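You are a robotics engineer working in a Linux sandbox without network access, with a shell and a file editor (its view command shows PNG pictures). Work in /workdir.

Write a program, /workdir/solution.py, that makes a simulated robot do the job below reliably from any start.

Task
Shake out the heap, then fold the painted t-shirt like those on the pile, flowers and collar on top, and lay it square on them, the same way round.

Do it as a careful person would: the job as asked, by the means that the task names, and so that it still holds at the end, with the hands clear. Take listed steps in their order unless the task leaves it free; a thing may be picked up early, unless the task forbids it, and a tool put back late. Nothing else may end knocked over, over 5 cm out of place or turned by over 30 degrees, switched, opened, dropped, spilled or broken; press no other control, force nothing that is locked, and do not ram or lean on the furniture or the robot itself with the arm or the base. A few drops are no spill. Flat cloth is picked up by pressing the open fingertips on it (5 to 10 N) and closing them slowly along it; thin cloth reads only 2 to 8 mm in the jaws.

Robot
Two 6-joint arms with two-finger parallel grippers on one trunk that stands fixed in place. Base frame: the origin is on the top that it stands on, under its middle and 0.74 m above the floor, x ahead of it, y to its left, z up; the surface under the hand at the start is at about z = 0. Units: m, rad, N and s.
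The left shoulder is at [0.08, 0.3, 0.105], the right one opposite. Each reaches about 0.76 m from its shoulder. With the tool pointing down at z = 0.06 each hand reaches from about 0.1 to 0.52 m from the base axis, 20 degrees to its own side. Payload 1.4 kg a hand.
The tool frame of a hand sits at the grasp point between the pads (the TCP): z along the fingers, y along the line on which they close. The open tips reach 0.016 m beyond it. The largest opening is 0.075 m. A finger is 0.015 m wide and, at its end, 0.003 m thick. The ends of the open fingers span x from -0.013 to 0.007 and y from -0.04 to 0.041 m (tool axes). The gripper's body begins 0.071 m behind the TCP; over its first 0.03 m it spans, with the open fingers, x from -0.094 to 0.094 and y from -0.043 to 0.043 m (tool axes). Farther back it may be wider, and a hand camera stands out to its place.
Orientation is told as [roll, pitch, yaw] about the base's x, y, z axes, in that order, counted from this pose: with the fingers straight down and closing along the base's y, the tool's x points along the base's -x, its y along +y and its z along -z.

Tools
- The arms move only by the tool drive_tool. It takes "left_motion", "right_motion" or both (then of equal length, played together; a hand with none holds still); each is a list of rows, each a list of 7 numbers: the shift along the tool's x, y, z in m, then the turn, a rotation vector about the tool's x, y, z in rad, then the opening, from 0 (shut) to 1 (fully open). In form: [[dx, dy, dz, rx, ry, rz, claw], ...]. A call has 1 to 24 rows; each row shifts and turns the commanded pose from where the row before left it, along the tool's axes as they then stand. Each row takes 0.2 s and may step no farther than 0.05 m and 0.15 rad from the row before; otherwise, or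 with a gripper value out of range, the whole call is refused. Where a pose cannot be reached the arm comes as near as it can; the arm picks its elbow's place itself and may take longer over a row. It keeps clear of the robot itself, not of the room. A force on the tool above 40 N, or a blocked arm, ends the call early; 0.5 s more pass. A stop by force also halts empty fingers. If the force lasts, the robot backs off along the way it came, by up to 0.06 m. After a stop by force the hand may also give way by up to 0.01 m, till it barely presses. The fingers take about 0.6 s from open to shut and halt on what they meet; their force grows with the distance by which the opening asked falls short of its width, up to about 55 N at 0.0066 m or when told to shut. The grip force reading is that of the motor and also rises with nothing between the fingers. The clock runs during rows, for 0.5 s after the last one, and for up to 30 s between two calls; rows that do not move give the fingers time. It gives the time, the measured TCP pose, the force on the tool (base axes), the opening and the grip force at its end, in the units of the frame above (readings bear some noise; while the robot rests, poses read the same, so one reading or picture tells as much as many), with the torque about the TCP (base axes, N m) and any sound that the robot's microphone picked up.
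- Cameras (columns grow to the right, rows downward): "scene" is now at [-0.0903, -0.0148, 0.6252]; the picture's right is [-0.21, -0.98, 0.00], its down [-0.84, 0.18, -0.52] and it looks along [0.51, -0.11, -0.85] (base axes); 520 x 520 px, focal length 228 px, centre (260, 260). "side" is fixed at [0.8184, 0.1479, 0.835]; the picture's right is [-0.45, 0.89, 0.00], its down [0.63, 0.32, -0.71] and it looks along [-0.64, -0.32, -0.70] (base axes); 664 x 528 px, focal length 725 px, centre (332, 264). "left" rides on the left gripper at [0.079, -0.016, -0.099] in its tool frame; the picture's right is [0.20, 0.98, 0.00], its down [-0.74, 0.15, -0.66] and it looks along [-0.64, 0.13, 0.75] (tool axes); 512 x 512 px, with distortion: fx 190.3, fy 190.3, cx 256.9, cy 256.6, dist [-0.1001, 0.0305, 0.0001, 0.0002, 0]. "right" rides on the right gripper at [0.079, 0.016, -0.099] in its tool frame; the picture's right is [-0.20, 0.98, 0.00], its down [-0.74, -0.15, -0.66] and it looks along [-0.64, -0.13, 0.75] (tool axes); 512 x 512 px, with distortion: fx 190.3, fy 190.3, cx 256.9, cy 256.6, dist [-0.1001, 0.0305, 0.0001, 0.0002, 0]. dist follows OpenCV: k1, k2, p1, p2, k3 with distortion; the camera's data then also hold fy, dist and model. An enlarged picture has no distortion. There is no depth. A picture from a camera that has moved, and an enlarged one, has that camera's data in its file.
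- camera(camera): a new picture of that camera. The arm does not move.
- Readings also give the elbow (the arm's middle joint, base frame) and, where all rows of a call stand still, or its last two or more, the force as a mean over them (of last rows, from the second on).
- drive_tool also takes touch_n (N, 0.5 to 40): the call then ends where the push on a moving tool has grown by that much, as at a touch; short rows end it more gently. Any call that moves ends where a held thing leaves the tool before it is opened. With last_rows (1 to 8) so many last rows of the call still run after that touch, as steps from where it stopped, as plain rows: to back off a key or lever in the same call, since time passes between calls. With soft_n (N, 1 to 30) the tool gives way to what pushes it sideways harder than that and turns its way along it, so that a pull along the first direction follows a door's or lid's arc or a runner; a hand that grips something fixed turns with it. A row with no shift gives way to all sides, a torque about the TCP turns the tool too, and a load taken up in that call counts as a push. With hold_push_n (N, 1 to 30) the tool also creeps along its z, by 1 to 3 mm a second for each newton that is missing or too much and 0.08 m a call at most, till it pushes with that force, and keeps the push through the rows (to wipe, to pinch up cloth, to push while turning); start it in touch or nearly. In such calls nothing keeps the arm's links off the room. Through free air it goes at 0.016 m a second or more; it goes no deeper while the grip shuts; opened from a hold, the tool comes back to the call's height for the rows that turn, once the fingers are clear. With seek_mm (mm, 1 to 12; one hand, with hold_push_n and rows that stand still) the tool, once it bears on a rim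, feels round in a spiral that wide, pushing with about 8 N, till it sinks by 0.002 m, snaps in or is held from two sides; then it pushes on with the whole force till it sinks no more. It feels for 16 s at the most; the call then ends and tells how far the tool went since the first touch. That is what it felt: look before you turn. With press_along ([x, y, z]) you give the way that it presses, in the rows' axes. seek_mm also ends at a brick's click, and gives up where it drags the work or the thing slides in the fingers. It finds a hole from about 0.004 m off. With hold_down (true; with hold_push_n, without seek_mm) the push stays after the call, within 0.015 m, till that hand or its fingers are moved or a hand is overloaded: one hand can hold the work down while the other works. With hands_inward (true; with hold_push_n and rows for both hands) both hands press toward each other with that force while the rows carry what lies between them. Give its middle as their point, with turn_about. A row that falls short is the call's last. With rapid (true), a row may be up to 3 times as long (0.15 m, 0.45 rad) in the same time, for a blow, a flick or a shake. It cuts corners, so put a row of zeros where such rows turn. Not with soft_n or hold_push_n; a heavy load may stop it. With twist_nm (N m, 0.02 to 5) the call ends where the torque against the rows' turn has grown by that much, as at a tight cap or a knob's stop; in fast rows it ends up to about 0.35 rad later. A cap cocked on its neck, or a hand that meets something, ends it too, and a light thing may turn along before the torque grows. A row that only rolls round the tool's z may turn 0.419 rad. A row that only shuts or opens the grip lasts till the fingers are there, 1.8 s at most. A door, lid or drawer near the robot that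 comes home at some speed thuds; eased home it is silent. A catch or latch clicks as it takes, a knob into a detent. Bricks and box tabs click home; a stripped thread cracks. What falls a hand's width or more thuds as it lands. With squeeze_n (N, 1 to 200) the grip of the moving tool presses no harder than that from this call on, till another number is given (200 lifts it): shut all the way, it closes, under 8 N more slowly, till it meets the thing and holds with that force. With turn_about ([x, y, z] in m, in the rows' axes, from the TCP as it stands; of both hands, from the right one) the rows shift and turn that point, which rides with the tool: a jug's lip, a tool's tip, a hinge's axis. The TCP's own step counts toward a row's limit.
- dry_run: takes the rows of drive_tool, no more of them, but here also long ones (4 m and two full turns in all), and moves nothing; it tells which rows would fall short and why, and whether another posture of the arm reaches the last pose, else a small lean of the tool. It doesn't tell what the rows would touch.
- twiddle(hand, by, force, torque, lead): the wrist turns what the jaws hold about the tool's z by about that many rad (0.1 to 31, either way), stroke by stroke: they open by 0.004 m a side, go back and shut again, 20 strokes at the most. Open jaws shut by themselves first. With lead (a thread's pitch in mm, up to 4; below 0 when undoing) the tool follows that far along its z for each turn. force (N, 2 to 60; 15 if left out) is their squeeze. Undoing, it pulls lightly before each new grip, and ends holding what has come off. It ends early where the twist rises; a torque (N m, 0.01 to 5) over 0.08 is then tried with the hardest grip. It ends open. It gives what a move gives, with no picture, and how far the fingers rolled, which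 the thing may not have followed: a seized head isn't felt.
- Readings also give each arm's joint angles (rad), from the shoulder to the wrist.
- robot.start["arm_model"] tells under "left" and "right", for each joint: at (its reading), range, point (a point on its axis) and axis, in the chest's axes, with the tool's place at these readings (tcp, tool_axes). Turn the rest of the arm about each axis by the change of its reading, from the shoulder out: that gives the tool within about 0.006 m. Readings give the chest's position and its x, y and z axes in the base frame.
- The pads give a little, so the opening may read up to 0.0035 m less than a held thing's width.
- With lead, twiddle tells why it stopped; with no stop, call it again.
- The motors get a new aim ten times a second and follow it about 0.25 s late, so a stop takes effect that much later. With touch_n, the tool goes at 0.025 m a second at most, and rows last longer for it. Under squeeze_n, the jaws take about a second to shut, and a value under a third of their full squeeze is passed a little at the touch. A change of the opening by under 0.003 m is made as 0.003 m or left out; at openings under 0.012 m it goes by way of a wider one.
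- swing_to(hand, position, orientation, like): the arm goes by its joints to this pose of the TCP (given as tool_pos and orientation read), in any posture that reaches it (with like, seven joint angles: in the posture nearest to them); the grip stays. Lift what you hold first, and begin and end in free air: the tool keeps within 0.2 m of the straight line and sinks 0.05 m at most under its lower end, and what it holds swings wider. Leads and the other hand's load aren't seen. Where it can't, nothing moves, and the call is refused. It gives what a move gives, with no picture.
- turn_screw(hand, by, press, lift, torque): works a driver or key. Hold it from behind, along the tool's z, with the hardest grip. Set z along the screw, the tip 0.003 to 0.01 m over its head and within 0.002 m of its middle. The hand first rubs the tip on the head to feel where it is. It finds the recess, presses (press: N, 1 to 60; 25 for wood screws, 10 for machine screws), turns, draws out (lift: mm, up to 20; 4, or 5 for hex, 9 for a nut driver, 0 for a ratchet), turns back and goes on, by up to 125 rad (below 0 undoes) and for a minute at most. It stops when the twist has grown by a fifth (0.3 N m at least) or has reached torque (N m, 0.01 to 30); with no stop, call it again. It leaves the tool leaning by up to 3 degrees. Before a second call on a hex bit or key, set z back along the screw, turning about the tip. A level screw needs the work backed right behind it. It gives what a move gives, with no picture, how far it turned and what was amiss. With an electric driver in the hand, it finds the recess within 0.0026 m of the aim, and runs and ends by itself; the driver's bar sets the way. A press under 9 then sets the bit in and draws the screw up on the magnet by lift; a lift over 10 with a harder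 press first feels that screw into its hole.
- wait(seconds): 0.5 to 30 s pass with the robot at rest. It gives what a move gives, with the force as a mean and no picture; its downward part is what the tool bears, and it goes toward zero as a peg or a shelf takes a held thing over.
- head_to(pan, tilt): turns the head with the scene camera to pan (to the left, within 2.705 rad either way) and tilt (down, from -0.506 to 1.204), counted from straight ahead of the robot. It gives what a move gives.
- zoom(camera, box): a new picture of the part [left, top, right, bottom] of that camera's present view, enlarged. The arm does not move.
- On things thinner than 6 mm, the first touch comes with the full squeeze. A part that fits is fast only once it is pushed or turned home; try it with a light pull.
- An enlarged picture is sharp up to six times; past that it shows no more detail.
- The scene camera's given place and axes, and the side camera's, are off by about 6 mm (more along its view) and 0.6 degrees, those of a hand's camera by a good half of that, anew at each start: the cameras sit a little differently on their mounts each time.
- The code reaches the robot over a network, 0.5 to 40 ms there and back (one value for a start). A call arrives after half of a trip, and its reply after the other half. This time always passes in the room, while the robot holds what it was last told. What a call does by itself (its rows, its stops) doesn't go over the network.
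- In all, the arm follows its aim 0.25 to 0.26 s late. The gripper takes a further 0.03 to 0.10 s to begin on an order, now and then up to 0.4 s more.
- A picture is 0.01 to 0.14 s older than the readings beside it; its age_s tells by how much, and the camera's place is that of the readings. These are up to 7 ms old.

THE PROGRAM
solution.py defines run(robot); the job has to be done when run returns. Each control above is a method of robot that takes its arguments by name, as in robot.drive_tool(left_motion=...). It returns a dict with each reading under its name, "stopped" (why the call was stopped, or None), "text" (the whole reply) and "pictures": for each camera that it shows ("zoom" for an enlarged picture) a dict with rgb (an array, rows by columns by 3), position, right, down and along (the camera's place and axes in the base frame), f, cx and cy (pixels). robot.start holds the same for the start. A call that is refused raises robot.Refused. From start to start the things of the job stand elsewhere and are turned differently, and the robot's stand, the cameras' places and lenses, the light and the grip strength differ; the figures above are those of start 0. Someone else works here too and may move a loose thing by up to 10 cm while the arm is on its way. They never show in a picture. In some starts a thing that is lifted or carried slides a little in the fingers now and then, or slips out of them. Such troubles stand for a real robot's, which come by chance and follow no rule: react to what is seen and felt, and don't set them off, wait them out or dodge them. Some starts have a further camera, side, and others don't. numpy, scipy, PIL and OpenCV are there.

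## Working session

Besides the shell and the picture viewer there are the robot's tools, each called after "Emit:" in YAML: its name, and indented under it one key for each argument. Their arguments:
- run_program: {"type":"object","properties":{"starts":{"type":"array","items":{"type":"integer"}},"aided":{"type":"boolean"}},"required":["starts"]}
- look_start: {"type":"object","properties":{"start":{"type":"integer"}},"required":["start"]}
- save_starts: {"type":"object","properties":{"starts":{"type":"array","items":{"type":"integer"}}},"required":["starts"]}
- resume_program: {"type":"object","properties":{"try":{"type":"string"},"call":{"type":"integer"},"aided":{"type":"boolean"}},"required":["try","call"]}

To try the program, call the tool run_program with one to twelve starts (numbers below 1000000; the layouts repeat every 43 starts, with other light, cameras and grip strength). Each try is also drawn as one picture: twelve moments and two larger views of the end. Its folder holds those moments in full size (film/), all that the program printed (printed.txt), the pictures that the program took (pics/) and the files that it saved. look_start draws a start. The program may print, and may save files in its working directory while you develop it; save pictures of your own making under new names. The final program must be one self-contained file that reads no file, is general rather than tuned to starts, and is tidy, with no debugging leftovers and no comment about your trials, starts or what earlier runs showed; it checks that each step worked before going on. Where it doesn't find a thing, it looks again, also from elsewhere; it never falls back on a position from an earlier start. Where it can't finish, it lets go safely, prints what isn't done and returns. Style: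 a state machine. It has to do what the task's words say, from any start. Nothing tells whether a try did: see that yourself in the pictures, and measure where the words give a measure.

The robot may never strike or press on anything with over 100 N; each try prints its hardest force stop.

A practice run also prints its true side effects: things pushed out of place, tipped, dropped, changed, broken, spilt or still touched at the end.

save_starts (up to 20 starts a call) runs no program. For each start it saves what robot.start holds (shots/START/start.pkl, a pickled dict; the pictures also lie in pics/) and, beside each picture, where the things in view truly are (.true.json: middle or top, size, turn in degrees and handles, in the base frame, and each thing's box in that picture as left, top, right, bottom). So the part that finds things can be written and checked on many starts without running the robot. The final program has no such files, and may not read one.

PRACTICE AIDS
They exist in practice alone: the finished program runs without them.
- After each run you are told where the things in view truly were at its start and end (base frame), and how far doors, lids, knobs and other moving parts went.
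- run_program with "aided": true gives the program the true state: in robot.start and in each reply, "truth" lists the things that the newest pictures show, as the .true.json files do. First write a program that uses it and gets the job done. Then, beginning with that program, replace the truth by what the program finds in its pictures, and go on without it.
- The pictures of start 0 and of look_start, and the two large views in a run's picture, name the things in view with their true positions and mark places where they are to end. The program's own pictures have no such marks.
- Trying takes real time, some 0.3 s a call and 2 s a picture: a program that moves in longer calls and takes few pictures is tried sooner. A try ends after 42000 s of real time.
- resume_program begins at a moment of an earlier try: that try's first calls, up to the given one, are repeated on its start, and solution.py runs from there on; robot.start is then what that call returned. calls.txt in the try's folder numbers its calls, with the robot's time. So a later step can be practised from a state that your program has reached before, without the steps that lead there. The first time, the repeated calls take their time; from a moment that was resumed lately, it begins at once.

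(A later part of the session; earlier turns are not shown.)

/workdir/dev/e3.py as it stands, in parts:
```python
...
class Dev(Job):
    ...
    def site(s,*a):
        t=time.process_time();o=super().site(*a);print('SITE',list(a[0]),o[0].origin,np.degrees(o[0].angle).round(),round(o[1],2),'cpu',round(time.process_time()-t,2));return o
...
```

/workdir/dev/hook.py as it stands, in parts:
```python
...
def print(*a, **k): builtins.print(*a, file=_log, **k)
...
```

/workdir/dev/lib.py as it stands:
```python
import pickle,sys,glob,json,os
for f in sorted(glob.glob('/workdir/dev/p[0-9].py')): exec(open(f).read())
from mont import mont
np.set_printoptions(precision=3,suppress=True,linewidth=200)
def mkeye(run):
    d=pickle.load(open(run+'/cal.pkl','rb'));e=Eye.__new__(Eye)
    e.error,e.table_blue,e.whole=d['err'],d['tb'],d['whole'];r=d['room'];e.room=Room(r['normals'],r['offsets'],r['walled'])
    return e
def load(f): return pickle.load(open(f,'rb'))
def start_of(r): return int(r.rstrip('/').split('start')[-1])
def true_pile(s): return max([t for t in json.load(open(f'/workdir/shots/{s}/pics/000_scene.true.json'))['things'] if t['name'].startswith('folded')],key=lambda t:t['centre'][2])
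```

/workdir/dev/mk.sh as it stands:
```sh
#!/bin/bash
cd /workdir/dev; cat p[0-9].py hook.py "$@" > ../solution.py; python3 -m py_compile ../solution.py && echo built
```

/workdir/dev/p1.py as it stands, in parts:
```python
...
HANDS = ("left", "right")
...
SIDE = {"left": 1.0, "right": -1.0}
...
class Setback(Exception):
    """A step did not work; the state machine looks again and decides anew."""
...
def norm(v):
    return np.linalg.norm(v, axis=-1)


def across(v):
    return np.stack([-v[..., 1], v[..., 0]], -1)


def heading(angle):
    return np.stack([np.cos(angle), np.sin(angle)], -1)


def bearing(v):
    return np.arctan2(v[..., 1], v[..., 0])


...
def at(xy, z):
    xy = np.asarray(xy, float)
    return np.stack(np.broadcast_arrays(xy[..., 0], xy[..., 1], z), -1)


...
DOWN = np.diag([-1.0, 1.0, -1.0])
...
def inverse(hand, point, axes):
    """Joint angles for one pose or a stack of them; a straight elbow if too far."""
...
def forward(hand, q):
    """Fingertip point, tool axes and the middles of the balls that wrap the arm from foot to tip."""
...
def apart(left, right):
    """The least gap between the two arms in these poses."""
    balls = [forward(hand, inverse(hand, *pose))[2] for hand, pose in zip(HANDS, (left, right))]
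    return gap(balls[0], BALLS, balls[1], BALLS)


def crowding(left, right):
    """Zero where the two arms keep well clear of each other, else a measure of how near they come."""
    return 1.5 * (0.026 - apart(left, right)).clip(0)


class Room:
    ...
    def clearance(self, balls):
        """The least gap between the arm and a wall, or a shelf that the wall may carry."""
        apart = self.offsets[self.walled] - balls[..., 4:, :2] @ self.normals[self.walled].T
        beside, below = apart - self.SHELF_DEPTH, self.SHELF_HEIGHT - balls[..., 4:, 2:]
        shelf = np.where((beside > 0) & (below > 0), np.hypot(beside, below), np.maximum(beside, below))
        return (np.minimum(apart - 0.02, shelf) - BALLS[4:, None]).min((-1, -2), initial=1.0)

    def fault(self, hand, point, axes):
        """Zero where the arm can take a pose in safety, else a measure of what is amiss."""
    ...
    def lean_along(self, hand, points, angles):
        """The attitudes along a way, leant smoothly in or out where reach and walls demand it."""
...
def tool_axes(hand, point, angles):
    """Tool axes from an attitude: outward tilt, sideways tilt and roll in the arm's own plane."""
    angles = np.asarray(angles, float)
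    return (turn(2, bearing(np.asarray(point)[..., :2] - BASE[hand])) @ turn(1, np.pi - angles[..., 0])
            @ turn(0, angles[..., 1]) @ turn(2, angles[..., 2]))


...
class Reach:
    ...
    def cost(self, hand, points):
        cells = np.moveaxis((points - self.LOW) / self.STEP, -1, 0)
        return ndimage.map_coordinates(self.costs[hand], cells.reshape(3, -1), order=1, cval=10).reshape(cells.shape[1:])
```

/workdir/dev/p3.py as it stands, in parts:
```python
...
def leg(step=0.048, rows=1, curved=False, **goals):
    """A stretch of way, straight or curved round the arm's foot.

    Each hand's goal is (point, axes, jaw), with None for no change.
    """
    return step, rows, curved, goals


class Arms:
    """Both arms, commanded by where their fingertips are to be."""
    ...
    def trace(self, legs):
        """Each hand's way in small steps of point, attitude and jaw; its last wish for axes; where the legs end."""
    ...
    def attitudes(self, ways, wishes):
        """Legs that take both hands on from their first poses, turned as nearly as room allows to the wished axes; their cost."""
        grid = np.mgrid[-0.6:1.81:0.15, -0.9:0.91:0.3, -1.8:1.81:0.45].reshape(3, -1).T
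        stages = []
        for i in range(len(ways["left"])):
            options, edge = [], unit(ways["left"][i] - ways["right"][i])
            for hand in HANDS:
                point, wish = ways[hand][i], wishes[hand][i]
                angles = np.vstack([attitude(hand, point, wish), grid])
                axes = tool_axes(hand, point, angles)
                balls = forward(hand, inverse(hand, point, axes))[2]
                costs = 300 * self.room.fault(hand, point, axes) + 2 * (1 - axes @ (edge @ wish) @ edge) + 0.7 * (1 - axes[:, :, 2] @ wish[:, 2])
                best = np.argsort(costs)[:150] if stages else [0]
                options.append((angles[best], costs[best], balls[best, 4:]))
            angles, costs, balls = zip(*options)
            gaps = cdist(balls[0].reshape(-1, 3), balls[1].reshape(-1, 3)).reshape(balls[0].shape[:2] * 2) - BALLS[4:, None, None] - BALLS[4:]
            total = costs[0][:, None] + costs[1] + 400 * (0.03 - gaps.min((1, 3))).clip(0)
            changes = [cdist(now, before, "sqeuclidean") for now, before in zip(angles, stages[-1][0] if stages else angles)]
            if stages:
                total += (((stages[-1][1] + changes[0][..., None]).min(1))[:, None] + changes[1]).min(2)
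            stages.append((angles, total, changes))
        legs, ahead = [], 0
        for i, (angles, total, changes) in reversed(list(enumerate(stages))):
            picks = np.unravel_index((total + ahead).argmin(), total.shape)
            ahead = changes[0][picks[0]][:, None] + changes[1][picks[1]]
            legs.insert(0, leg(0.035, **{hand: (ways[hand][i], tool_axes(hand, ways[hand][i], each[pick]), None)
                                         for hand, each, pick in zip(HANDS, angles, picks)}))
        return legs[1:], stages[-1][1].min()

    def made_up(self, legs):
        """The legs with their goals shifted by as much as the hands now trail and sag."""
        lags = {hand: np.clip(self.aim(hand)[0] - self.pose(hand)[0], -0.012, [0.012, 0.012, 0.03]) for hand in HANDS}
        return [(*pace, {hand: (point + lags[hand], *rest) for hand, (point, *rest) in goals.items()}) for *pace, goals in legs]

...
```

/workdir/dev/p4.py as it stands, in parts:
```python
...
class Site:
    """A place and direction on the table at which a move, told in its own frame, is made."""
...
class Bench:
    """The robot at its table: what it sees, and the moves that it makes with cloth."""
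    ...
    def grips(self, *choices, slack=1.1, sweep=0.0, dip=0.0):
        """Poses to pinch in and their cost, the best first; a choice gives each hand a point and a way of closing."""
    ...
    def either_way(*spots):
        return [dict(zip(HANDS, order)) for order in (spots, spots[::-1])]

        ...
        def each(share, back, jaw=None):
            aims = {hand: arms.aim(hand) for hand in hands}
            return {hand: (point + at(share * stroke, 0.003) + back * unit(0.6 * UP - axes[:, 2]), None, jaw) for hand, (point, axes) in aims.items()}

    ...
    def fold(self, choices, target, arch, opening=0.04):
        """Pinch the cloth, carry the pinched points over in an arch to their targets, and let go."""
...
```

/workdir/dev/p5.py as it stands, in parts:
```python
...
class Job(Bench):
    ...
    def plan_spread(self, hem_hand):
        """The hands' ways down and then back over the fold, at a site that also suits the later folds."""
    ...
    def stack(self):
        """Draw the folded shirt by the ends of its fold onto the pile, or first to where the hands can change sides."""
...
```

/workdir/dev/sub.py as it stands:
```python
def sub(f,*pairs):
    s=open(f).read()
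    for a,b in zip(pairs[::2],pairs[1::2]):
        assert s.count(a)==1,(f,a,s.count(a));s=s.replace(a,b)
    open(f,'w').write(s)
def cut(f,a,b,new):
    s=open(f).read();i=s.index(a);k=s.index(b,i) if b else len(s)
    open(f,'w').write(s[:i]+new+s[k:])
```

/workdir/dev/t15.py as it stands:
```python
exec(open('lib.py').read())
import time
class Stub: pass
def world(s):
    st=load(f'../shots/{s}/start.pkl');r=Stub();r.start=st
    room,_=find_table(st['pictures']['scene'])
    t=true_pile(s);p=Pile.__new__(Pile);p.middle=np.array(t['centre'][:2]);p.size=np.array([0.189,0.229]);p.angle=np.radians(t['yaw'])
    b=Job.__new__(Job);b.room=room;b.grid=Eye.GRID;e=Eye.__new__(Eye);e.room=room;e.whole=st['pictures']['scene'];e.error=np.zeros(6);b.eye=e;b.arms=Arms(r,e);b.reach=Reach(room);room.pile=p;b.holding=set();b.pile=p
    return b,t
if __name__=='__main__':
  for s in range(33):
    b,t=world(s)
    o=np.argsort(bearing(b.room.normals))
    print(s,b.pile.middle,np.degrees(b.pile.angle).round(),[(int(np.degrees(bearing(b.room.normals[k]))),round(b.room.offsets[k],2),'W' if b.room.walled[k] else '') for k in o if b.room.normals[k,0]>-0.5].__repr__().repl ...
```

View /workdir/dev/m.png

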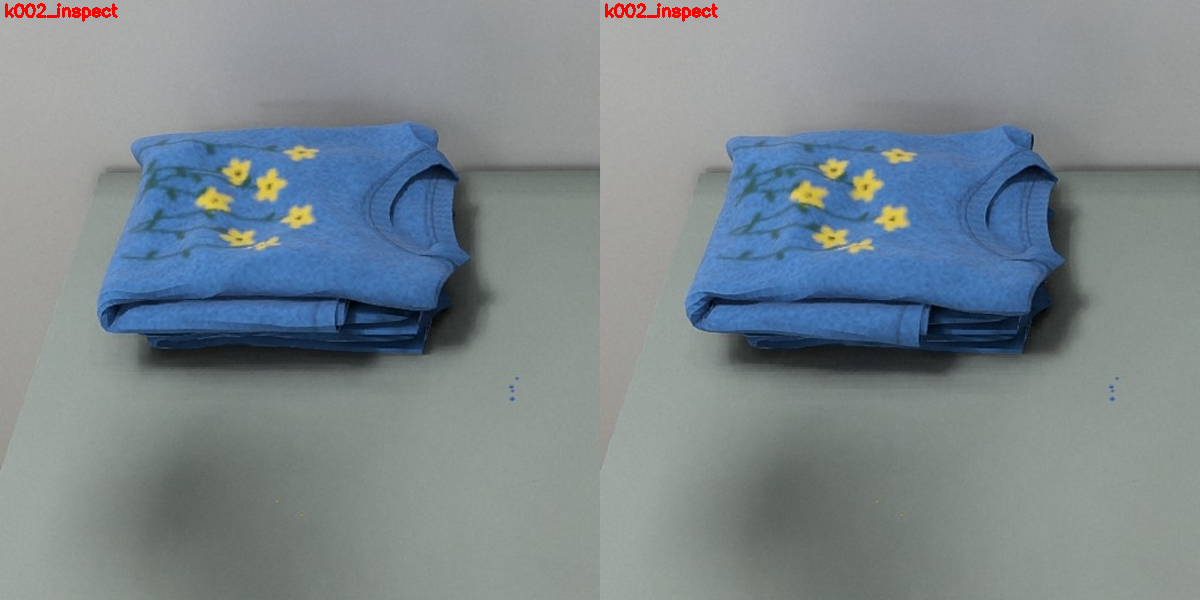

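```bash
cd /workdir/dev && cat > t37.py <<'E'
from t15 import *
import sys,builtins
from types import SimpleNamespace as NS
_plan=Arms.plan
def dbg(s,legs,unchecked=0):
    out=_plan(s,legs,unchecked)
    if unchecked and out[2]>0.014 and DBG:
        ways,_,marks=s.trace(legs)
        for h in HANDS: ways[h][:,3:6]=s.room.lean_along(h,ways[h][:,:3],ways[h][:,3:6])
        P={h:(w[:,:3],tool_axes(h,w[:,:3],w[:,3:6])) for h,w in ways.items()}
        F=np.array([s.room.fault(h,*P[h]) for h in HANDS]+[crowding(P['left'],P['right'])]);F[:,:marks[1]]=0
        k,i=np.unravel_index(F.argmax(),F.shape)
        builtins.print('   worst',['left','right','crowd'][k],i,marks,F[k,i].round(3),ways['left'][i,:6].round(2),ways['right'][i,:6].round(2),'clear',[s.room.clearance(forward(h,inverse(h,*P[h]))[2])[i].round(3) for h in HANDS])
    return out
Arms.plan=dbg
for s in map(int,sys.argv[1:]):
    j,_=world(s);DBG=0
    for h in HANDS: j.arms.sent[h]=(np.array([0.35,0.33*SIDE[h],0.16]),DOWN)
    hem='right';got=[];j.site=lambda *a:(got.append(Bench.site(j,*a)),got[-1])[1]
    j.plan_spread(hem);S,c=got[0];top=-SIDE[hem];collar=top*across(heading(S.angle));DBG=1;print('START',s,S.origin,np.degrees(S.angle))
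    j.collar=collar;sp=[(S([sd*0.06,0.195*top,0]),0.6*collar+sd*heading(S.angle)) for sd in(-1,1)]
    def pin(g,*a): raise Setback('ok')
    j.pinch=pin
    try: j.fold(j.grips(*j.either_way(*sp)),lambda p:p+at(-0.405*collar,0.015),0.55)
    except Setback as e: print(e)
    j.collar=-collar;j.box=NS(frame=Site(S([0,-0.14*top,0])[:2],bearing(j.collar)-np.pi/2),width=0.095,length=0.12)
    try: j.stack()
    except Setback as e: print(e)
E
python3 t37.py 0 23 13 | cut -c1-230
```

```text
START 0 [ 0.27 -0.06] 14.999999999999998
   worst crowd 43 [0, 25, 30, 35, 41, 46, 51, 54] 0.028 [ 0.35 -0.12  0.13  0.78  0.6  -0.  ] [ 0.23 -0.15  0.13  0.   -0.42 -0.72] clear [np.float64(0.356), np.float64(0.101)]
  course 1.0 7.7 0.028 [[-0.1, -0.0, 0.5], [0.4, -0.1, -0.1]]
   worst crowd 52 [0, 25, 30, 35, 41, 46, 50, 53] 0.053 [ 0.26 -0.27  0.05  0.6  -0.    0.9 ] [ 0.38 -0.24  0.05  0.15 -0.9  -1.35] clear [np.float64(0.282), np.float64(0.159)]
  course 1.8 3.3 0.053 [[0.0, -0.0, 1.0], [0.3, -0.5, -1.0]]
the hands have no room for the next move
  route 1 True [ 0.29  -0.185  1.309] 6.3
  course 2.0 21.8 0.0 [[0.2, 0.4, 1.1], [-0.1, -0.2, 1.3]]
  course 5.1 12.0 0.002 [[0.3, -0.1, -0.4], [0.0, -0.0, 1.4]]
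ok
START 23 [ 0.27 -0.09] 14.999999999999998
   worst crowd 52 [0, 24, 29, 34, 40, 45, 49, 52] 0.074 [ 0.27 -0.31  0.04  0.75 -0.    0.45] [ 0.38 -0.28  0.04 -0.15 -0.6   0.9 ] clear [np.float64(0.282), np.float64(0.058)]
  course 0.6 3.6 0.074 [[0.0, -0.0, 0.7], [0.0, -0.2, 1.7]]
   worst crowd 46 [0, 24, 29, 35, 41, 49, 54, 57] 0.044 [ 0.35 -0.17  0.13  0.79  0.6  -0.  ] [ 0.24 -0.2   0.13 -0.09 -0.26 -0.45] clear [np.float64(0.269), np.float64(0.092)]
  course 1.0 9.4 0.044 [[-0.1, -0.0, 0.4], [0.4, -0.1, -0.1]]
   worst crowd 49 [0, 24, 29, 34, 40, 45, 49, 52] 0.075 [ 0.26 -0.29  0.08  0.6  -0.3  -1.8 ] [ 0.38 -0.26  0.08  0.   -0.6   0.9 ] clear [np.float64(0.251), np.float64(0.083)]
  course 1.7 4.2 0.075 [[-0.0, -0.1, -1.7], [0.0, -0.4, 1.7]]
   worst crowd 51 [0, 24, 29, 34, 40, 45, 49, 52] 0.033 [ 0.26 -0.3   0.05  0.75 -0.    0.9 ] [ 0.38 -0.27  0.05  0.3  -0.9  -1.35] clear [np.float64(0.274), np.float64(0.124)]
  course 1.8 4.1 0.033 [[0.0, -0.0, 0.9], [0.3, -0.5, -1.1]]
the hands have no room for the next move
  route 1 True [ 0.185 -0.185  2.356] 2.3
  course 3.2 5.0 0.0 [[0.4, -0.1, -0.3], [0.2, -0.1, -0.7]]
  course 4.2 4.9 0.0 [[0.4, -0.0, -0.1], [-0.0, -0.3, -1.6]]
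ok
START 13 [0.27  0.015] 25.0
  course 1.7 4.2 0.0 [[0.0, -0.0, 0.3], [0.5, -0.1, -0.2]]
  course 2.5 3.2 0.0 [[0.0, -0.0, -1.8], [0.5, -0.1, -0.2]]
   worst crowd 56 [0, 29, 34, 39, 45, 50, 54, 57] 0.071 [ 0.3  -0.19  0.05  0.5  -0.3   0.9 ] [ 0.41 -0.14  0.05  0.3  -0.9  -1.35] clear [np.float64(0.217), np.float64(0.03)]
  course 3.2 3.2 0.071 [[-0.1, -0.2, 0.9], [0.4, -0.5, -0.9]]
ok
  route -1 True [ 0.29  -0.01  -2.618] 1.2
   worst crowd 57 [0, 18, 21, 24, 28, 32, 36, 39, 43, 48, 53, 55, 57] 0.034 [ 0.39  0.49  0.06  0.45 -0.3  -0.9 ] [ 0.26  0.4   0.06  1.2  -0.    0.45] clear [np.float64(0.022), np.float64(0.212)]
  course 0.9 10.5 0.034 [[0.0, 0.2, -1.7], [0.0, -0.0, 0.0]]
   worst crowd 62 [0, 18, 21, 24, 28, 32, 36, 39, 44, 49, 54, 59, 62] 0.059 [ 0.39  0.49  0.06  0.45 -0.3   0.9 ] [ 0.26  0.4   0.06  1.05 -0.   -1.35] clear [np.float64(0.032), np.float64(0.211)]
  course 1.1 6.6 0.059 [[-0.1, 0.1, -0.9], [0.0, 0.1, -1.7]]
   worst crowd 58 [0, 18, 21, 24, 28, 32, 36, 39, 43, 48, 53, 55, 58] 0.028 [0.39 0.49 0.06 0.3  0.3  1.8 ] [ 0.26  0.4   0.06  1.05 -0.   -1.35] clear [np.float64(0.033), np.float64(0.211)]
  course 1.5 6.4 0.028 [[0.0, 0.2, 1.4], [0.0, 0.1, -1.7]]
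  route 1 True [ 0.29  -0.01  -2.618] 1.9
   worst right 64 [0, 22, 25, 31, 35, 39, 43, 46, 50, 55, 60, 62, 64] 0.015 [0.27 0.42 0.06 0.6  0.3  1.8 ] [ 0.36  0.42  0.06  1.43 -0.    0.45] clear [np.float64(0.194), np.float64(0.134)]
  course 5.5 23.4 0.015 [[0.1, -0.3, 1.8], [0.4, -0.1, -0.1]]
   worst crowd 28 [0, 22, 25, 30, 34, 38, 42, 47, 51, 57, 62, 67, 72] 0.04 [ 0.19  0.02  0.02 -0.09 -0.34 -1.04] [ 0.31  0.09  0.02  0.09 -0.22  1.75] clear [np.float64(0.33), np.float64(0.22)]
  course 6.7 20.7 0.04 [[0.2, -0.4, -1.2], [0.0, -0.1, 1.6]]
  route -1 True [ 0.43   0.06  -2.618] 1.9
   worst crowd 54 [0, 18, 23, 28, 33, 36, 40, 45, 50, 52, 54] 0.034 [ 0.39  0.49  0.06  0.45 -0.3  -0.9 ] [ 0.26  0.4   0.06  1.2  -0.    0.45] clear [np.float64(0.022), np.float64(0.212)]
  course 0.9 10.5 0.034 [[0.0, 0.2, -1.7], [0.0, -0.0, 0.0]]
   worst crowd 59 [0, 18, 23, 28, 33, 36, 41, 46, 51, 56, 59] 0.059 [ 0.39  0.49  0.06  0.45 -0.3   0.9 ] [ 0.26  0.4   0.06  1.05 -0.   -1.35] clear [np.float64(0.032), np.float64(0.211)]
  course 1.1 6.6 0.059 [[-0.1, 0.1, -0.9], [0.0, 0.1, -1.7]]
   worst crowd 55 [0, 18, 23, 28, 33, 36, 40, 45, 50, 52, 55] 0.028 [0.39 0.49 0.06 0.3  0.3  1.8 ] [ 0.26  0.4   0.06  1.05 -0.   -1.35] clear [np.float64(0.033), np.float64(0.211)]
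  course 1.5 6.3 0.028 [[0.0, 0.2, 1.4], [0.0, 0.1, -1.7]]
  route 1 True [ 0.395 -0.045 -2.618] 2.6
   worst right 58 [0, 22, 27, 32, 37, 40, 44, 49, 54, 56, 58] 0.015 [0.27 0.42 0.06 0.6  0.3  1.8 ] [ 0.36  0.42  0.06  1.43 -0.    0.45] clear [np.float64(0.194), np.float64(0.134)]
  course 5.5 22.6 0.015 [[0.1, -0.3, 1.8], [0.4, -0.1, -0.1]]
   worst right 66 [0, 22, 27, 32, 37, 42, 46, 52, 57, 62, 67] 0.028 [ 0.27  0.42  0.07  0.15  0.6  -0.  ] [0.36 0.42 0.07 1.34 0.06 1.71] clear [np.float64(0.055), np.float64(0.134)]
  course 6.7 20.4 0.028 [[0.2, -0.4, -1.2], [0.0, -0.1, 1.6]]
  route -1 True [ 0.395 -0.045 -2.618] 2.6
   worst crowd 54 [0, 18, 23, 28, 33, 36, 40, 45, 50, 52, 54] 0.034 [ 0.39  0.49  0.06  0.45 -0.3  -0.9 ] [ 0.26  0.4   0.06  1.2  -0.    0.45] clear [np.float64(0.022), np.float64(0.212)]
  course 0.9 10.5 0.034 [[0.0, 0.2, -1.7], [0.0, -0.0, 0.0]]
   worst crowd 59 [0, 18, 23, 28, 33, 36, 41, 46, 51, 56, 59] 0.059 [ 0.39  0.49  0.06  0.45 -0.3   0.9 ] [ 0.26  0.4   0.06  1.05 -0.   -1.35] clear [np.float64(0.032), np.float64(0.211)]
  course 1.1 6.6 0.059 [[-0.1, 0.1, -0.9], [0.0, 0.1, -1.7]]
   worst crowd 55 [0, 18, 23, 28, 33, 36, 40, 45, 50, 52, 55] 0.028 [0.39 0.49 0.06 0.3  0.3  1.8 ] [ 0.26  0.4   0.06  1.05 -0.   -1.35] clear [np.float64(0.033), np.float64(0.211)]
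  course 1.5 6.3 0.028 [[0.0, 0.2, 1.4], [0.0, 0.1, -1.7]]
there is no way onto the pile
```

```bash
cd /workdir/dev && python3 - <<'E'
from sub import *
cut('p3.py','        legs, ahead = [], 0\n','    def made_up','''        chosen, ahead = [], 0
        for angles, total, changes in reversed(stages):
            picks = np.unravel_index((total + ahead).argmin(), total.shape)
            ahead = changes[0][picks[0]][:, None] + changes[1][picks[1]]
            chosen.insert(0, [each[pick] for each, pick in zip(angles, picks)])
        return self.polished(ways, wishes, np.array(chosen))

    def polished(self, ways, wishes, rough):
        """Legs with rough attitudes bettered, so that the arms keep clear between the marks too; their cost."""
        marks = np.arange(len(rough))
        blend = (1 - np.abs(np.arange(0.25, marks[-1] + 0.1, 0.25)[:, None] - marks)).clip(0)
        edges = ways["left"] - ways["right"]
        edges = (edges / norm(edges)[:, None])[..., None]

        def misfits(free):
            angles = np.concatenate([np.broadcast_to(rough[:1], (len(free), 1, 2, 3)), free.reshape(len(free), -1, 2, 3)], 1)
            parts, poses = [np.diff(angles, axis=1), 10 * (np.abs(angles[..., 1:]) - [1.25, 1.88]).clip(0)], []
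            for i, hand in enumerate(HANDS):
                points = blend @ ways[hand]
                poses.append((points, tool_axes(hand, points, blend @ angles[:, :, i])))
                astray = tool_axes(hand, ways[hand], angles[:, :, i]) - wishes[hand]
                parts += [150 * self.room.fault(hand, *poses[-1]), astray @ wishes[hand].swapaxes(1, 2) @ edges, 0.6 * astray[..., 2]]
            parts.append(200 * (0.03 - apart(*poses)).clip(0))
            return np.hstack([part.reshape(len(free), -1) for part in parts])

        def slopes(free):
            values = misfits(free + 0.01 * np.eye(len(free) + 1, len(free), -1))
            return (values[1:] - values[0]).T / 0.01

        fit = least_squares(lambda free: misfits(free[None])[0], rough[1:].ravel() + 0.003, slopes, max_nfev=25, ftol=1e-3)
        return [leg(0.035, **{hand: (ways[hand][i], tool_axes(hand, ways[hand][i], angles), None) for hand, angles in zip(HANDS, pair)})
                for i, pair in enumerate(fit.x.reshape(-1, 2, 3), 1)], 2 * fit.cost

''')
E
time python3 t37.py 0 23 13 21 | cut -c1-230
```

```text
START 0 [ 0.27 -0.06] 14.999999999999998
  course 1.0 7.1 0.002 [[-0.1, -0.0, 0.5], [0.4, -0.1, -0.1]]
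  course 1.8 3.5 0.0 [[0.0, -0.0, 1.0], [0.3, -0.5, -1.0]]
ok
  route 1 True [ 0.29  -0.185  1.309] 6.3
  course 2.0 20.2 0.0 [[0.2, 0.4, 1.1], [-0.1, -0.2, 1.3]]
  course 5.1 11.6 0.001 [[0.3, -0.1, -0.4], [0.0, -0.0, 1.4]]
ok
START 23 [ 0.27 -0.09] 14.999999999999998
  course 0.6 3.7 0.0 [[0.0, -0.0, 0.7], [0.0, -0.2, 1.7]]
  course 1.0 9.8 0.003 [[-0.1, -0.0, 0.4], [0.4, -0.1, -0.1]]
  course 1.7 4.7 0.0 [[-0.0, -0.1, -1.7], [0.0, -0.4, 1.7]]
  course 1.8 4.2 0.0 [[0.0, -0.0, 0.9], [0.3, -0.5, -1.1]]
ok
  route 1 True [ 0.185 -0.185  2.356] 2.3
  course 3.2 3.5 0.0 [[0.4, -0.1, -0.3], [0.2, -0.1, -0.7]]
  course 4.2 3.6 0.0 [[0.4, -0.0, -0.1], [-0.0, -0.3, -1.6]]
ok
START 13 [0.27  0.015] 25.0
  course 1.7 2.3 0.0 [[0.0, -0.0, 0.3], [0.5, -0.1, -0.2]]
  course 2.5 3.0 0.0 [[0.0, -0.0, -1.8], [0.5, -0.1, -0.2]]
  course 3.2 3.3 0.0 [[-0.1, -0.2, 0.9], [0.4, -0.5, -0.9]]
ok
  route -1 True [ 0.29  -0.01  -2.618] 1.2
  course 0.9 10.5 0.0 [[0.0, 0.2, -1.7], [0.0, -0.0, 0.0]]
  course 1.1 5.6 0.0 [[-0.1, 0.1, -0.9], [0.0, 0.1, -1.7]]
  course 1.5 5.9 0.0 [[0.0, 0.2, 1.4], [0.0, 0.1, -1.7]]
ok
START 21 [0.285 0.015] 25.0
  course 1.7 4.9 0.002 [[-0.1, -0.0, 0.4], [0.5, -0.0, -0.1]]
  course 2.5 3.2 0.0 [[-0.1, -0.3, 1.2], [0.4, -0.3, -0.6]]
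ok
  route -1 True [ 0.395 -0.08  -3.142] 1.6
  course 0.8 16.9 0.0 [[0.0, 0.2, -1.7], [0.0, -0.0, -0.0]]
  course 1.2 12.5 0.0 [[-0.1, 0.1, -1.0], [0.0, 0.1, -1.8]]
  course 1.5 9.6 0.001 [[0.0, 0.2, 1.4], [0.0, 0.1, -1.8]]
ok
real	1m3.796s
user	0m55.507s
sys	0m12.331s
```

```bash
cd /workdir/dev && (python3 t31.py l 0 2 3 7 9 11 > a.txt 2>&1 &  python3 t31.py l 12 13 16 20 21 24 > b.txt 2>&1; wait); cat a.txt b.txt; cat e5.py; ./mk.sh e3.py e5.py
```

```text
0 l [0.27 0.  ] dir -70 site 5.1 cpu 9 10 slant 0.5 ['0.5 0.3', '0.1 0.0'] 2.5 2.5 0.0; 3.3 3.2 0.0; 3.8 3.2 0.0; 5.0 3.1 0.0; |; route 1 True [ 0.255 -0.395  1.571] 4.0; 0.8 24.1 0.0; 0.8 128.4 0.065; 1.5 23.5 0.014
2 l [ 0.29 -0.01] dir -75 site 6.0 cpu 9 10 slant 0.1 ['0.5 0.2', '0.0 0.1'] 2.3 2.5 0.0; 4.4 5.1 0.0; 4.9 4.2 0.0; |; route 1 True [ 0.29  -0.045  0.262] 2.6; 1.1 30.0 0.014; 1.2 42.7 0.015; 1.4 30.1 0.014
3 l [0.27 0.  ] dir -70 site 3.5 cpu 9 38 slant -0.0 ['0.6 0.1', 'there is '] 3.3 3.2 0.0; 3.8 3.2 0.0; 5.0 3.1 0.0; 5.7 1.0 0.0; |; route 1 True [ 0.325 -0.08   0.524] 2.5; 0.8 52.6 0.028; 0.8 50.9 0.028; 1.5 62.0 0.028; route 1 True [ 0.395 -0.08   1.047] 3.3; 0.8 49.3 0.028; 0.8 51.8 0.028; 1.5 64.0 0.028; route 1 True [ 0.325 -0.01   0.785] 4.0; 0.8 65.0 0.028; 0.8 50.7 0.028; 1.5 61.6 0.028; route 1 True [ 0.395 -0.045  1.571] 4.7; 0.8 52.3 0.028; 0.8 63.6 0.028; 1.5 62.4 0.028; route 1 T
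7 l [0.27 0.02] dir -65 site 4.6 cpu 9 6 slant 0.2 ['the hands', '0.2 0.0'] |; route 1 True [ 0.185 -0.255  1.571] 2.2; 0.8 12.7 0.0; 0.9 224.7 0.094; 1.6 15.2 0.003
9 l [0.27 0.02] dir -70 site 10.6 cpu 9 23 slant 0.0 ['0.5 0.4', '0.2 0.2'] 2.7 3.1 0.0; 3.0 3.2 0.0; 5.0 4.4 0.0; 7.6 2.6 0.002; |; route 1 True [ 0.325 -0.08   0.524] 2.8; 0.8 66.0 0.028; 1.4 67.7 0.028; 1.7 95.2 0.061; route 1 True [ 0.395 -0.08   1.047] 3.6; 0.8 65.9 0.028; 1.4 57.4 0.028; 1.7 58.0 0.028; route 1 True [ 0.325 -0.01   0.785] 4.3; 0.8 63.4 0.028; 1.4 74.1 0.03; 1.7 55.1 0.028; route -1 True [ 0.465 -0.185 -1.047] 4.7; 1.8 29.0 0.0; 1.9 29.6 0.007
11 l [0.26 0.11] dir -105 site 7.9 cpu 9 12 slant 0.1 ['0.1 0.1', '0.4 0.3'] 0.5 3.7 0.0; 1.0 4.4 0.0; 2.7 5.3 0.006; 4.9 5.5 0.003; |; route -1 True [ 0.64   0.13  -0.262] 3.5; 1.4 22.8 0.0; 2.0 89.3 0.017; 2.0 27.0 0.002; 2.9 14.5 0.0
12 l [0.26 0.02] dir -70 site 9.1 cpu 9 6 slant 0.7 ['0.5 0.4', '0.2 0.2'] 2.2 5.1 0.008; 2.7 4.4 0.004; 4.9 5.9 0.008; |; route -1 True [ 0.57  -0.15  -0.785] 4.0; 1.5 16.5 0.0; 1.6 24.8 0.0
13 l [0.27 0.09] dir -110 site 7.0 cpu 9 15 slant 0.1 ['0.1 0.1', '0.4 0.3'] 0.6 3.3 0.0; 0.8 3.8 0.0; 5.2 7.0 0.005; |; route -1 True [ 0.57  -0.01  -0.785] 3.4; 0.9 25.0 0.0; 1.7 24.6 0.0; 2.1 17.9 0.005; 2.8 12.5 0.0
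16 l [0.27 0.  ] dir -70 site 5.4 cpu 8 21 slant 0.4 ['0.5 0.3', '0.2 0.0'] 2.5 2.5 0.0; 3.8 3.2 0.0; 5.0 3.1 0.0; 5.5 3.2 0.0; |; route 1 True [ 0.22  -0.395  1.571] 3.8; 0.8 83.5 0.063; 0.8 95.6 0.063; 1.5 20.1 0.009
20 l [ 0.26 -0.03] dir -80 site 7.6 cpu 9 5 slant 0.1 ['0.5 0.2', '0.1 0.1'] 2.2 2.9 0.0; 6.4 1.9 0.0; |; route 1 True [ 0.22  -0.255  1.571] 2.5; 0.8 17.7 0.0; 0.8 17.0 0.001; 1.5 15.4 0.0
21 l [0.27 0.  ] dir -70 site 4.4 cpu 8 10 slant 0.2 ['0.6 0.1', '0.3 0.2'] 3.3 3.2 0.0; 3.8 3.2 0.0; 5.0 3.1 0.0; 5.7 1.0 0.0; |; route 1 True [ 0.325 -0.045  0.524] 3.6; 0.8 71.9 0.025; 0.8 51.8 0.025; 1.5 49.2 0.025; route -1 True [ 0.605 -0.08  -0.524] 4.3; 1.7 24.2 0.0; 1.8 29.0 0.0
24 l [0.26 0.  ] dir -65 site 13.8 cpu 9 14 slant 0.2 ['0.6 0.2', '0.3 0.2'] 3.4 3.0 0.001; 4.5 3.4 0.0; 5.0 2.8 0.001; |; route 1 True [ 0.325 -0.115  0.524] 3.2; 0.9 125.5 0.062; 0.9 97.2 0.058; 1.7 75.7 0.045; route -1 True [ 0.57  -0.15  -0.785] 3.9; 1.8 18.2 0.0; 2.0 26.8 0.007
def run(robot):
    job=Dev(Spy(robot))
    drive(job,job.survey,30)
built
```

Emit:
run_program:
  starts: [0,2,3,7,9,11,12,16]
  aided: true

```text
start 0: the program ran to its end; ended at 374 s after 215 calls; force stops 0; side effects: none; picture: runs/054_start0/film.png
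truly, at the start (base frame, m): painted t-shirt middle [0.298, -0.049, 0.028], its own corners (two of the hem, then the upper outer ends) [[0.298, 0.017, 0.002], [0.222, -0.035, 0.002], [0.205, -0.071, 0.001], [0.365, 0.016, 0.001]], the middle of its top edge [0.305, -0.15, 0.002], 20% lying open; folded blue t-shirt middle [0.589, -0.306, 0.031], turned 146.0 degrees; folded blue t-shirt middle [0.591, -0.314, 0.01], turned 143.0 degrees
truly, at the end (base frame, m): painted t-shirt middle [0.272, -0.053, 0.006], its own corners (two of the hem, then the upper outer ends) [[0.194, -0.3, 0.003], [0.413, -0.238, 0.002], [0.469, 0.084, 0.004], [0.208, 0.014, 0.011]], the middle of its top edge [0.215, 0.135, 0.002], 80% lying open; folded blue t-shirt middle [0.589, -0.306, 0.031], turned 146.0 degrees; folded blue t-shirt middle [0.591, -0.314, 0.01], turned 143.0 degrees

start 2: the program ran to its end; ended at 280 s after 175 calls; force stops 0; side effects: none; picture: runs/054_start2/film.png
truly, at the start (base frame, m): painted t-shirt middle [0.194, 0.111, 0.028], its own corners (two of the hem, then the upper outer ends) [[0.149, 0.063, 0.002], [0.24, 0.049, 0.002], [0.278, 0.064, 0.001], [0.101, 0.109, 0.001]], the middle of its top edge [0.258, 0.19, 0.002], 20% lying open; folded blue t-shirt middle [0.542, 0.139, 0.031], turned 162.0 degrees; folded blue t-shirt middle [0.546, 0.131, 0.01], turned 159.0 degrees; pink painted ornament middle [0.412, -0.405, 0.56], turned -110.0 degrees
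truly, at the end (base frame, m): painted t-shirt middle [0.25, -0.017, 0.009], its own corners (two of the hem, then the upper outer ends) [[0.395, -0.2, 0.002], [0.284, -0.232, 0.012], [0.184, 0.05, 0.005], [0.405, 0.157, 0.007]], the middle of its top edge [0.144, 0.147, 0.002], 60% lying open; folded blue t-shirt middle [0.542, 0.139, 0.031], turned 162.0 degrees; folded blue t-shirt middle [0.546, 0.131, 0.01], turned 159.0 degrees

start 3: the program ran to its end; ended at 364 s after 206 calls; force stops 0; side effects: none; picture: runs/054_start3/film.png
truly, at the start (base frame, m): painted t-shirt middle [0.213, 0.117, 0.028], its own corners (two of the hem, then the upper outer ends) [[0.278, 0.118, 0.002], [0.225, 0.193, 0.002], [0.188, 0.21, 0.001], [0.279, 0.051, 0.001]], the middle of its top edge [0.111, 0.108, 0.002], 20% lying open; folded blue t-shirt middle [0.558, 0.186, 0.031], turned 147.0 degrees; folded blue t-shirt middle [0.56, 0.178, 0.01], turned 145.0 degrees
truly, at the end (base frame, m): painted t-shirt middle [0.223, -0.004, 0.009], its own corners (two of the hem, then the upper outer ends) [[0.311, -0.164, 0.013], [0.222, -0.158, 0.007], [0.096, 0.096, 0.014], [0.417, 0.075, 0.005]], the middle of its top edge [0.216, 0.178, 0.011], 67% lying open

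start 7: the program ran to its end; ended at 349 s after 212 calls; force stops 0; side effects: none; picture: runs/054_start7/film.png
truly, at the start (base frame, m): painted t-shirt middle [0.254, -0.009, 0.027], its own corners (two of the hem, then the upper outer ends) [[0.245, -0.003, 0.001], [0.27, -0.056, 0.001], [0.286, -0.092, 0.002], [0.216, 0.075, 0.001]], the middle of its top edge [0.234, -0.114, 0.003], 24% lying open; folded blue t-shirt middle [0.487, -0.223, 0.031], turned 110.0 degrees; folded blue t-shirt middle [0.484, -0.231, 0.01], turned 108.0 degrees
truly, at the end (base frame, m): painted t-shirt middle [0.271, -0.131, 0.01], its own corners (two of the hem, then the upper outer ends) [[0.42, 0.022, 0.002], [0.255, 0.037, 0.018], [0.321, -0.053, 0.001], [0.388, -0.307, 0.016]], the middle of its top edge [0.266, -0.288, 0.003], 52% lying open; folded blue t-shirt middle [0.489, -0.223, 0.031], turned 110.0 degrees; folded blue t-shirt middle [0.485, -0.23, 0.01], turned 108.0 degrees

start 9: the program ran to its end; ended at 271 s after 167 calls; force stops 0; side effects: none; picture: runs/054_start9/film.png
truly, at the start (base frame, m): painted t-shirt middle [0.186, 0.112, 0.027], its own corners (two of the hem, then the upper outer ends) [[0.179, 0.104, 0.001], [0.234, 0.123, 0.001], [0.273, 0.135, 0.002], [0.099, 0.084, 0.001]], the middle of its top edge [0.289, 0.08, 0.003], 24% lying open; folded blue t-shirt middle [0.496, 0.227, 0.031], turned 166.0 degrees; folded blue t-shirt middle [0.5, 0.221, 0.01], turned 164.0 degrees
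truly, at the end (base frame, m): painted t-shirt middle [0.254, -0.133, 0.008], its own corners (two of the hem, then the upper outer ends) [[0.47, -0.057, 0.003], [0.204, 0.104, 0.005], [0.077, -0.05, 0.001], [0.368, -0.335, 0.002]], the middle of its top edge [0.296, -0.141, 0.006], 65% lying open; folded blue t-shirt middle [0.496, 0.227, 0.031], turned 166.0 degrees; folded blue t-shirt middle [0.5, 0.221, 0.01], turned 164.0 degrees

start 11: the program ran to its end; ended at 319 s after 177 calls; force stops 0; side effects: none; picture: runs/054_start11/film.png
truly, at the start (base frame, m): painted t-shirt middle [0.187, 0.146, 0.027], its own corners (two of the hem, then the upper outer ends) [[0.182, 0.136, 0.001], [0.231, 0.168, 0.001], [0.266, 0.188, 0.002], [0.108, 0.098, 0.001]], the middle of its top edge [0.294, 0.139, 0.003], 24% lying open; folded blue t-shirt middle [0.38, 0.403, 0.031], turned -131.0 degrees; folded blue t-shirt middle [0.388, 0.404, 0.01], turned -134.0 degrees
truly, at the end (base frame, m): painted t-shirt middle [0.369, 0.4, 0.056], its own corners (two of the hem, then the upper outer ends) [[0.417, 0.387, 0.05], [0.375, 0.344, 0.051], [0.382, 0.344, 0.067], [0.479, 0.432, 0.045]], the middle of its top edge [0.461, 0.315, 0.039], 28% lying open; folded blue t-shirt middle [0.38, 0.403, 0.031], turned -131.0 degrees; folded blue t-shirt middle [0.388, 0.404, 0.01], turned -134.0 degrees

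start 12: the program ran to its end; ended at 263 s after 162 calls; force stops 0; side effects: painted tee is still touched; picture: runs/054_start12/film.png
truly, at the start (base frame, m): painted t-shirt middle [0.212, 0.122, 0.028], its own corners (two of the hem, then the upper outer ends) [[0.268, 0.156, 0.002], [0.185, 0.195, 0.002], [0.145, 0.192, 0.001], [0.302, 0.098, 0.001]], the middle of its top edge [0.128, 0.065, 0.002], 20% lying open; folded blue t-shirt middle [0.568, 0.194, 0.031], turned -147.0 degrees; folded blue t-shirt middle [0.577, 0.192, 0.01], turned -149.0 degrees
truly, at the end (base frame, m): painted t-shirt middle [0.28, -0.04, 0.01], its own corners (two of the hem, then the upper outer ends) [[0.106, 0.156, 0.034], [0.38, 0.042, 0.018], [0.386, -0.281, 0.007], [0.245, 0.089, 0.001]], the middle of its top edge [0.39, -0.093, 0.002], 46% lying open; folded blue t-shirt middle [0.568, 0.194, 0.031], turned -147.0 degrees; folded blue t-shirt middle [0.577, 0.192, 0.01], turned -149.0 degrees

start 16: the program ran to its end; ended at 363 s after 221 calls; force stops 0; side effects: none; picture: runs/054_start16/film.png
truly, at the start (base frame, m): painted t-shirt middle [0.273, -0.037, 0.027], its own corners (two of the hem, then the upper outer ends) [[0.282, -0.041, 0.001], [0.247, 0.005, 0.001], [0.223, 0.038, 0.002], [0.327, -0.111, 0.001]], the middle of its top edge [0.27, 0.07, 0.003], 24% lying open; folded blue t-shirt middle [0.535, -0.264, 0.031], turned 153.0 degrees; folded blue t-shirt middle [0.538, -0.272, 0.01], turned 150.0 degrees
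truly, at the end (base frame, m): painted t-shirt middle [0.281, -0.019, 0.007], its own corners (two of the hem, then the upper outer ends) [[0.159, 0.178, 0.031], [0.29, 0.214, 0.002], [0.512, -0.056, 0.007], [0.261, -0.139, 0.005]], the middle of its top edge [0.31, -0.211, 0.002], 69% lying open; folded blue t-shirt middle [0.535, -0.264, 0.031], turned 153.0 degrees; folded blue t-shirt middle [0.538, -0.272, 0.01], turned 150.0 degrees
```

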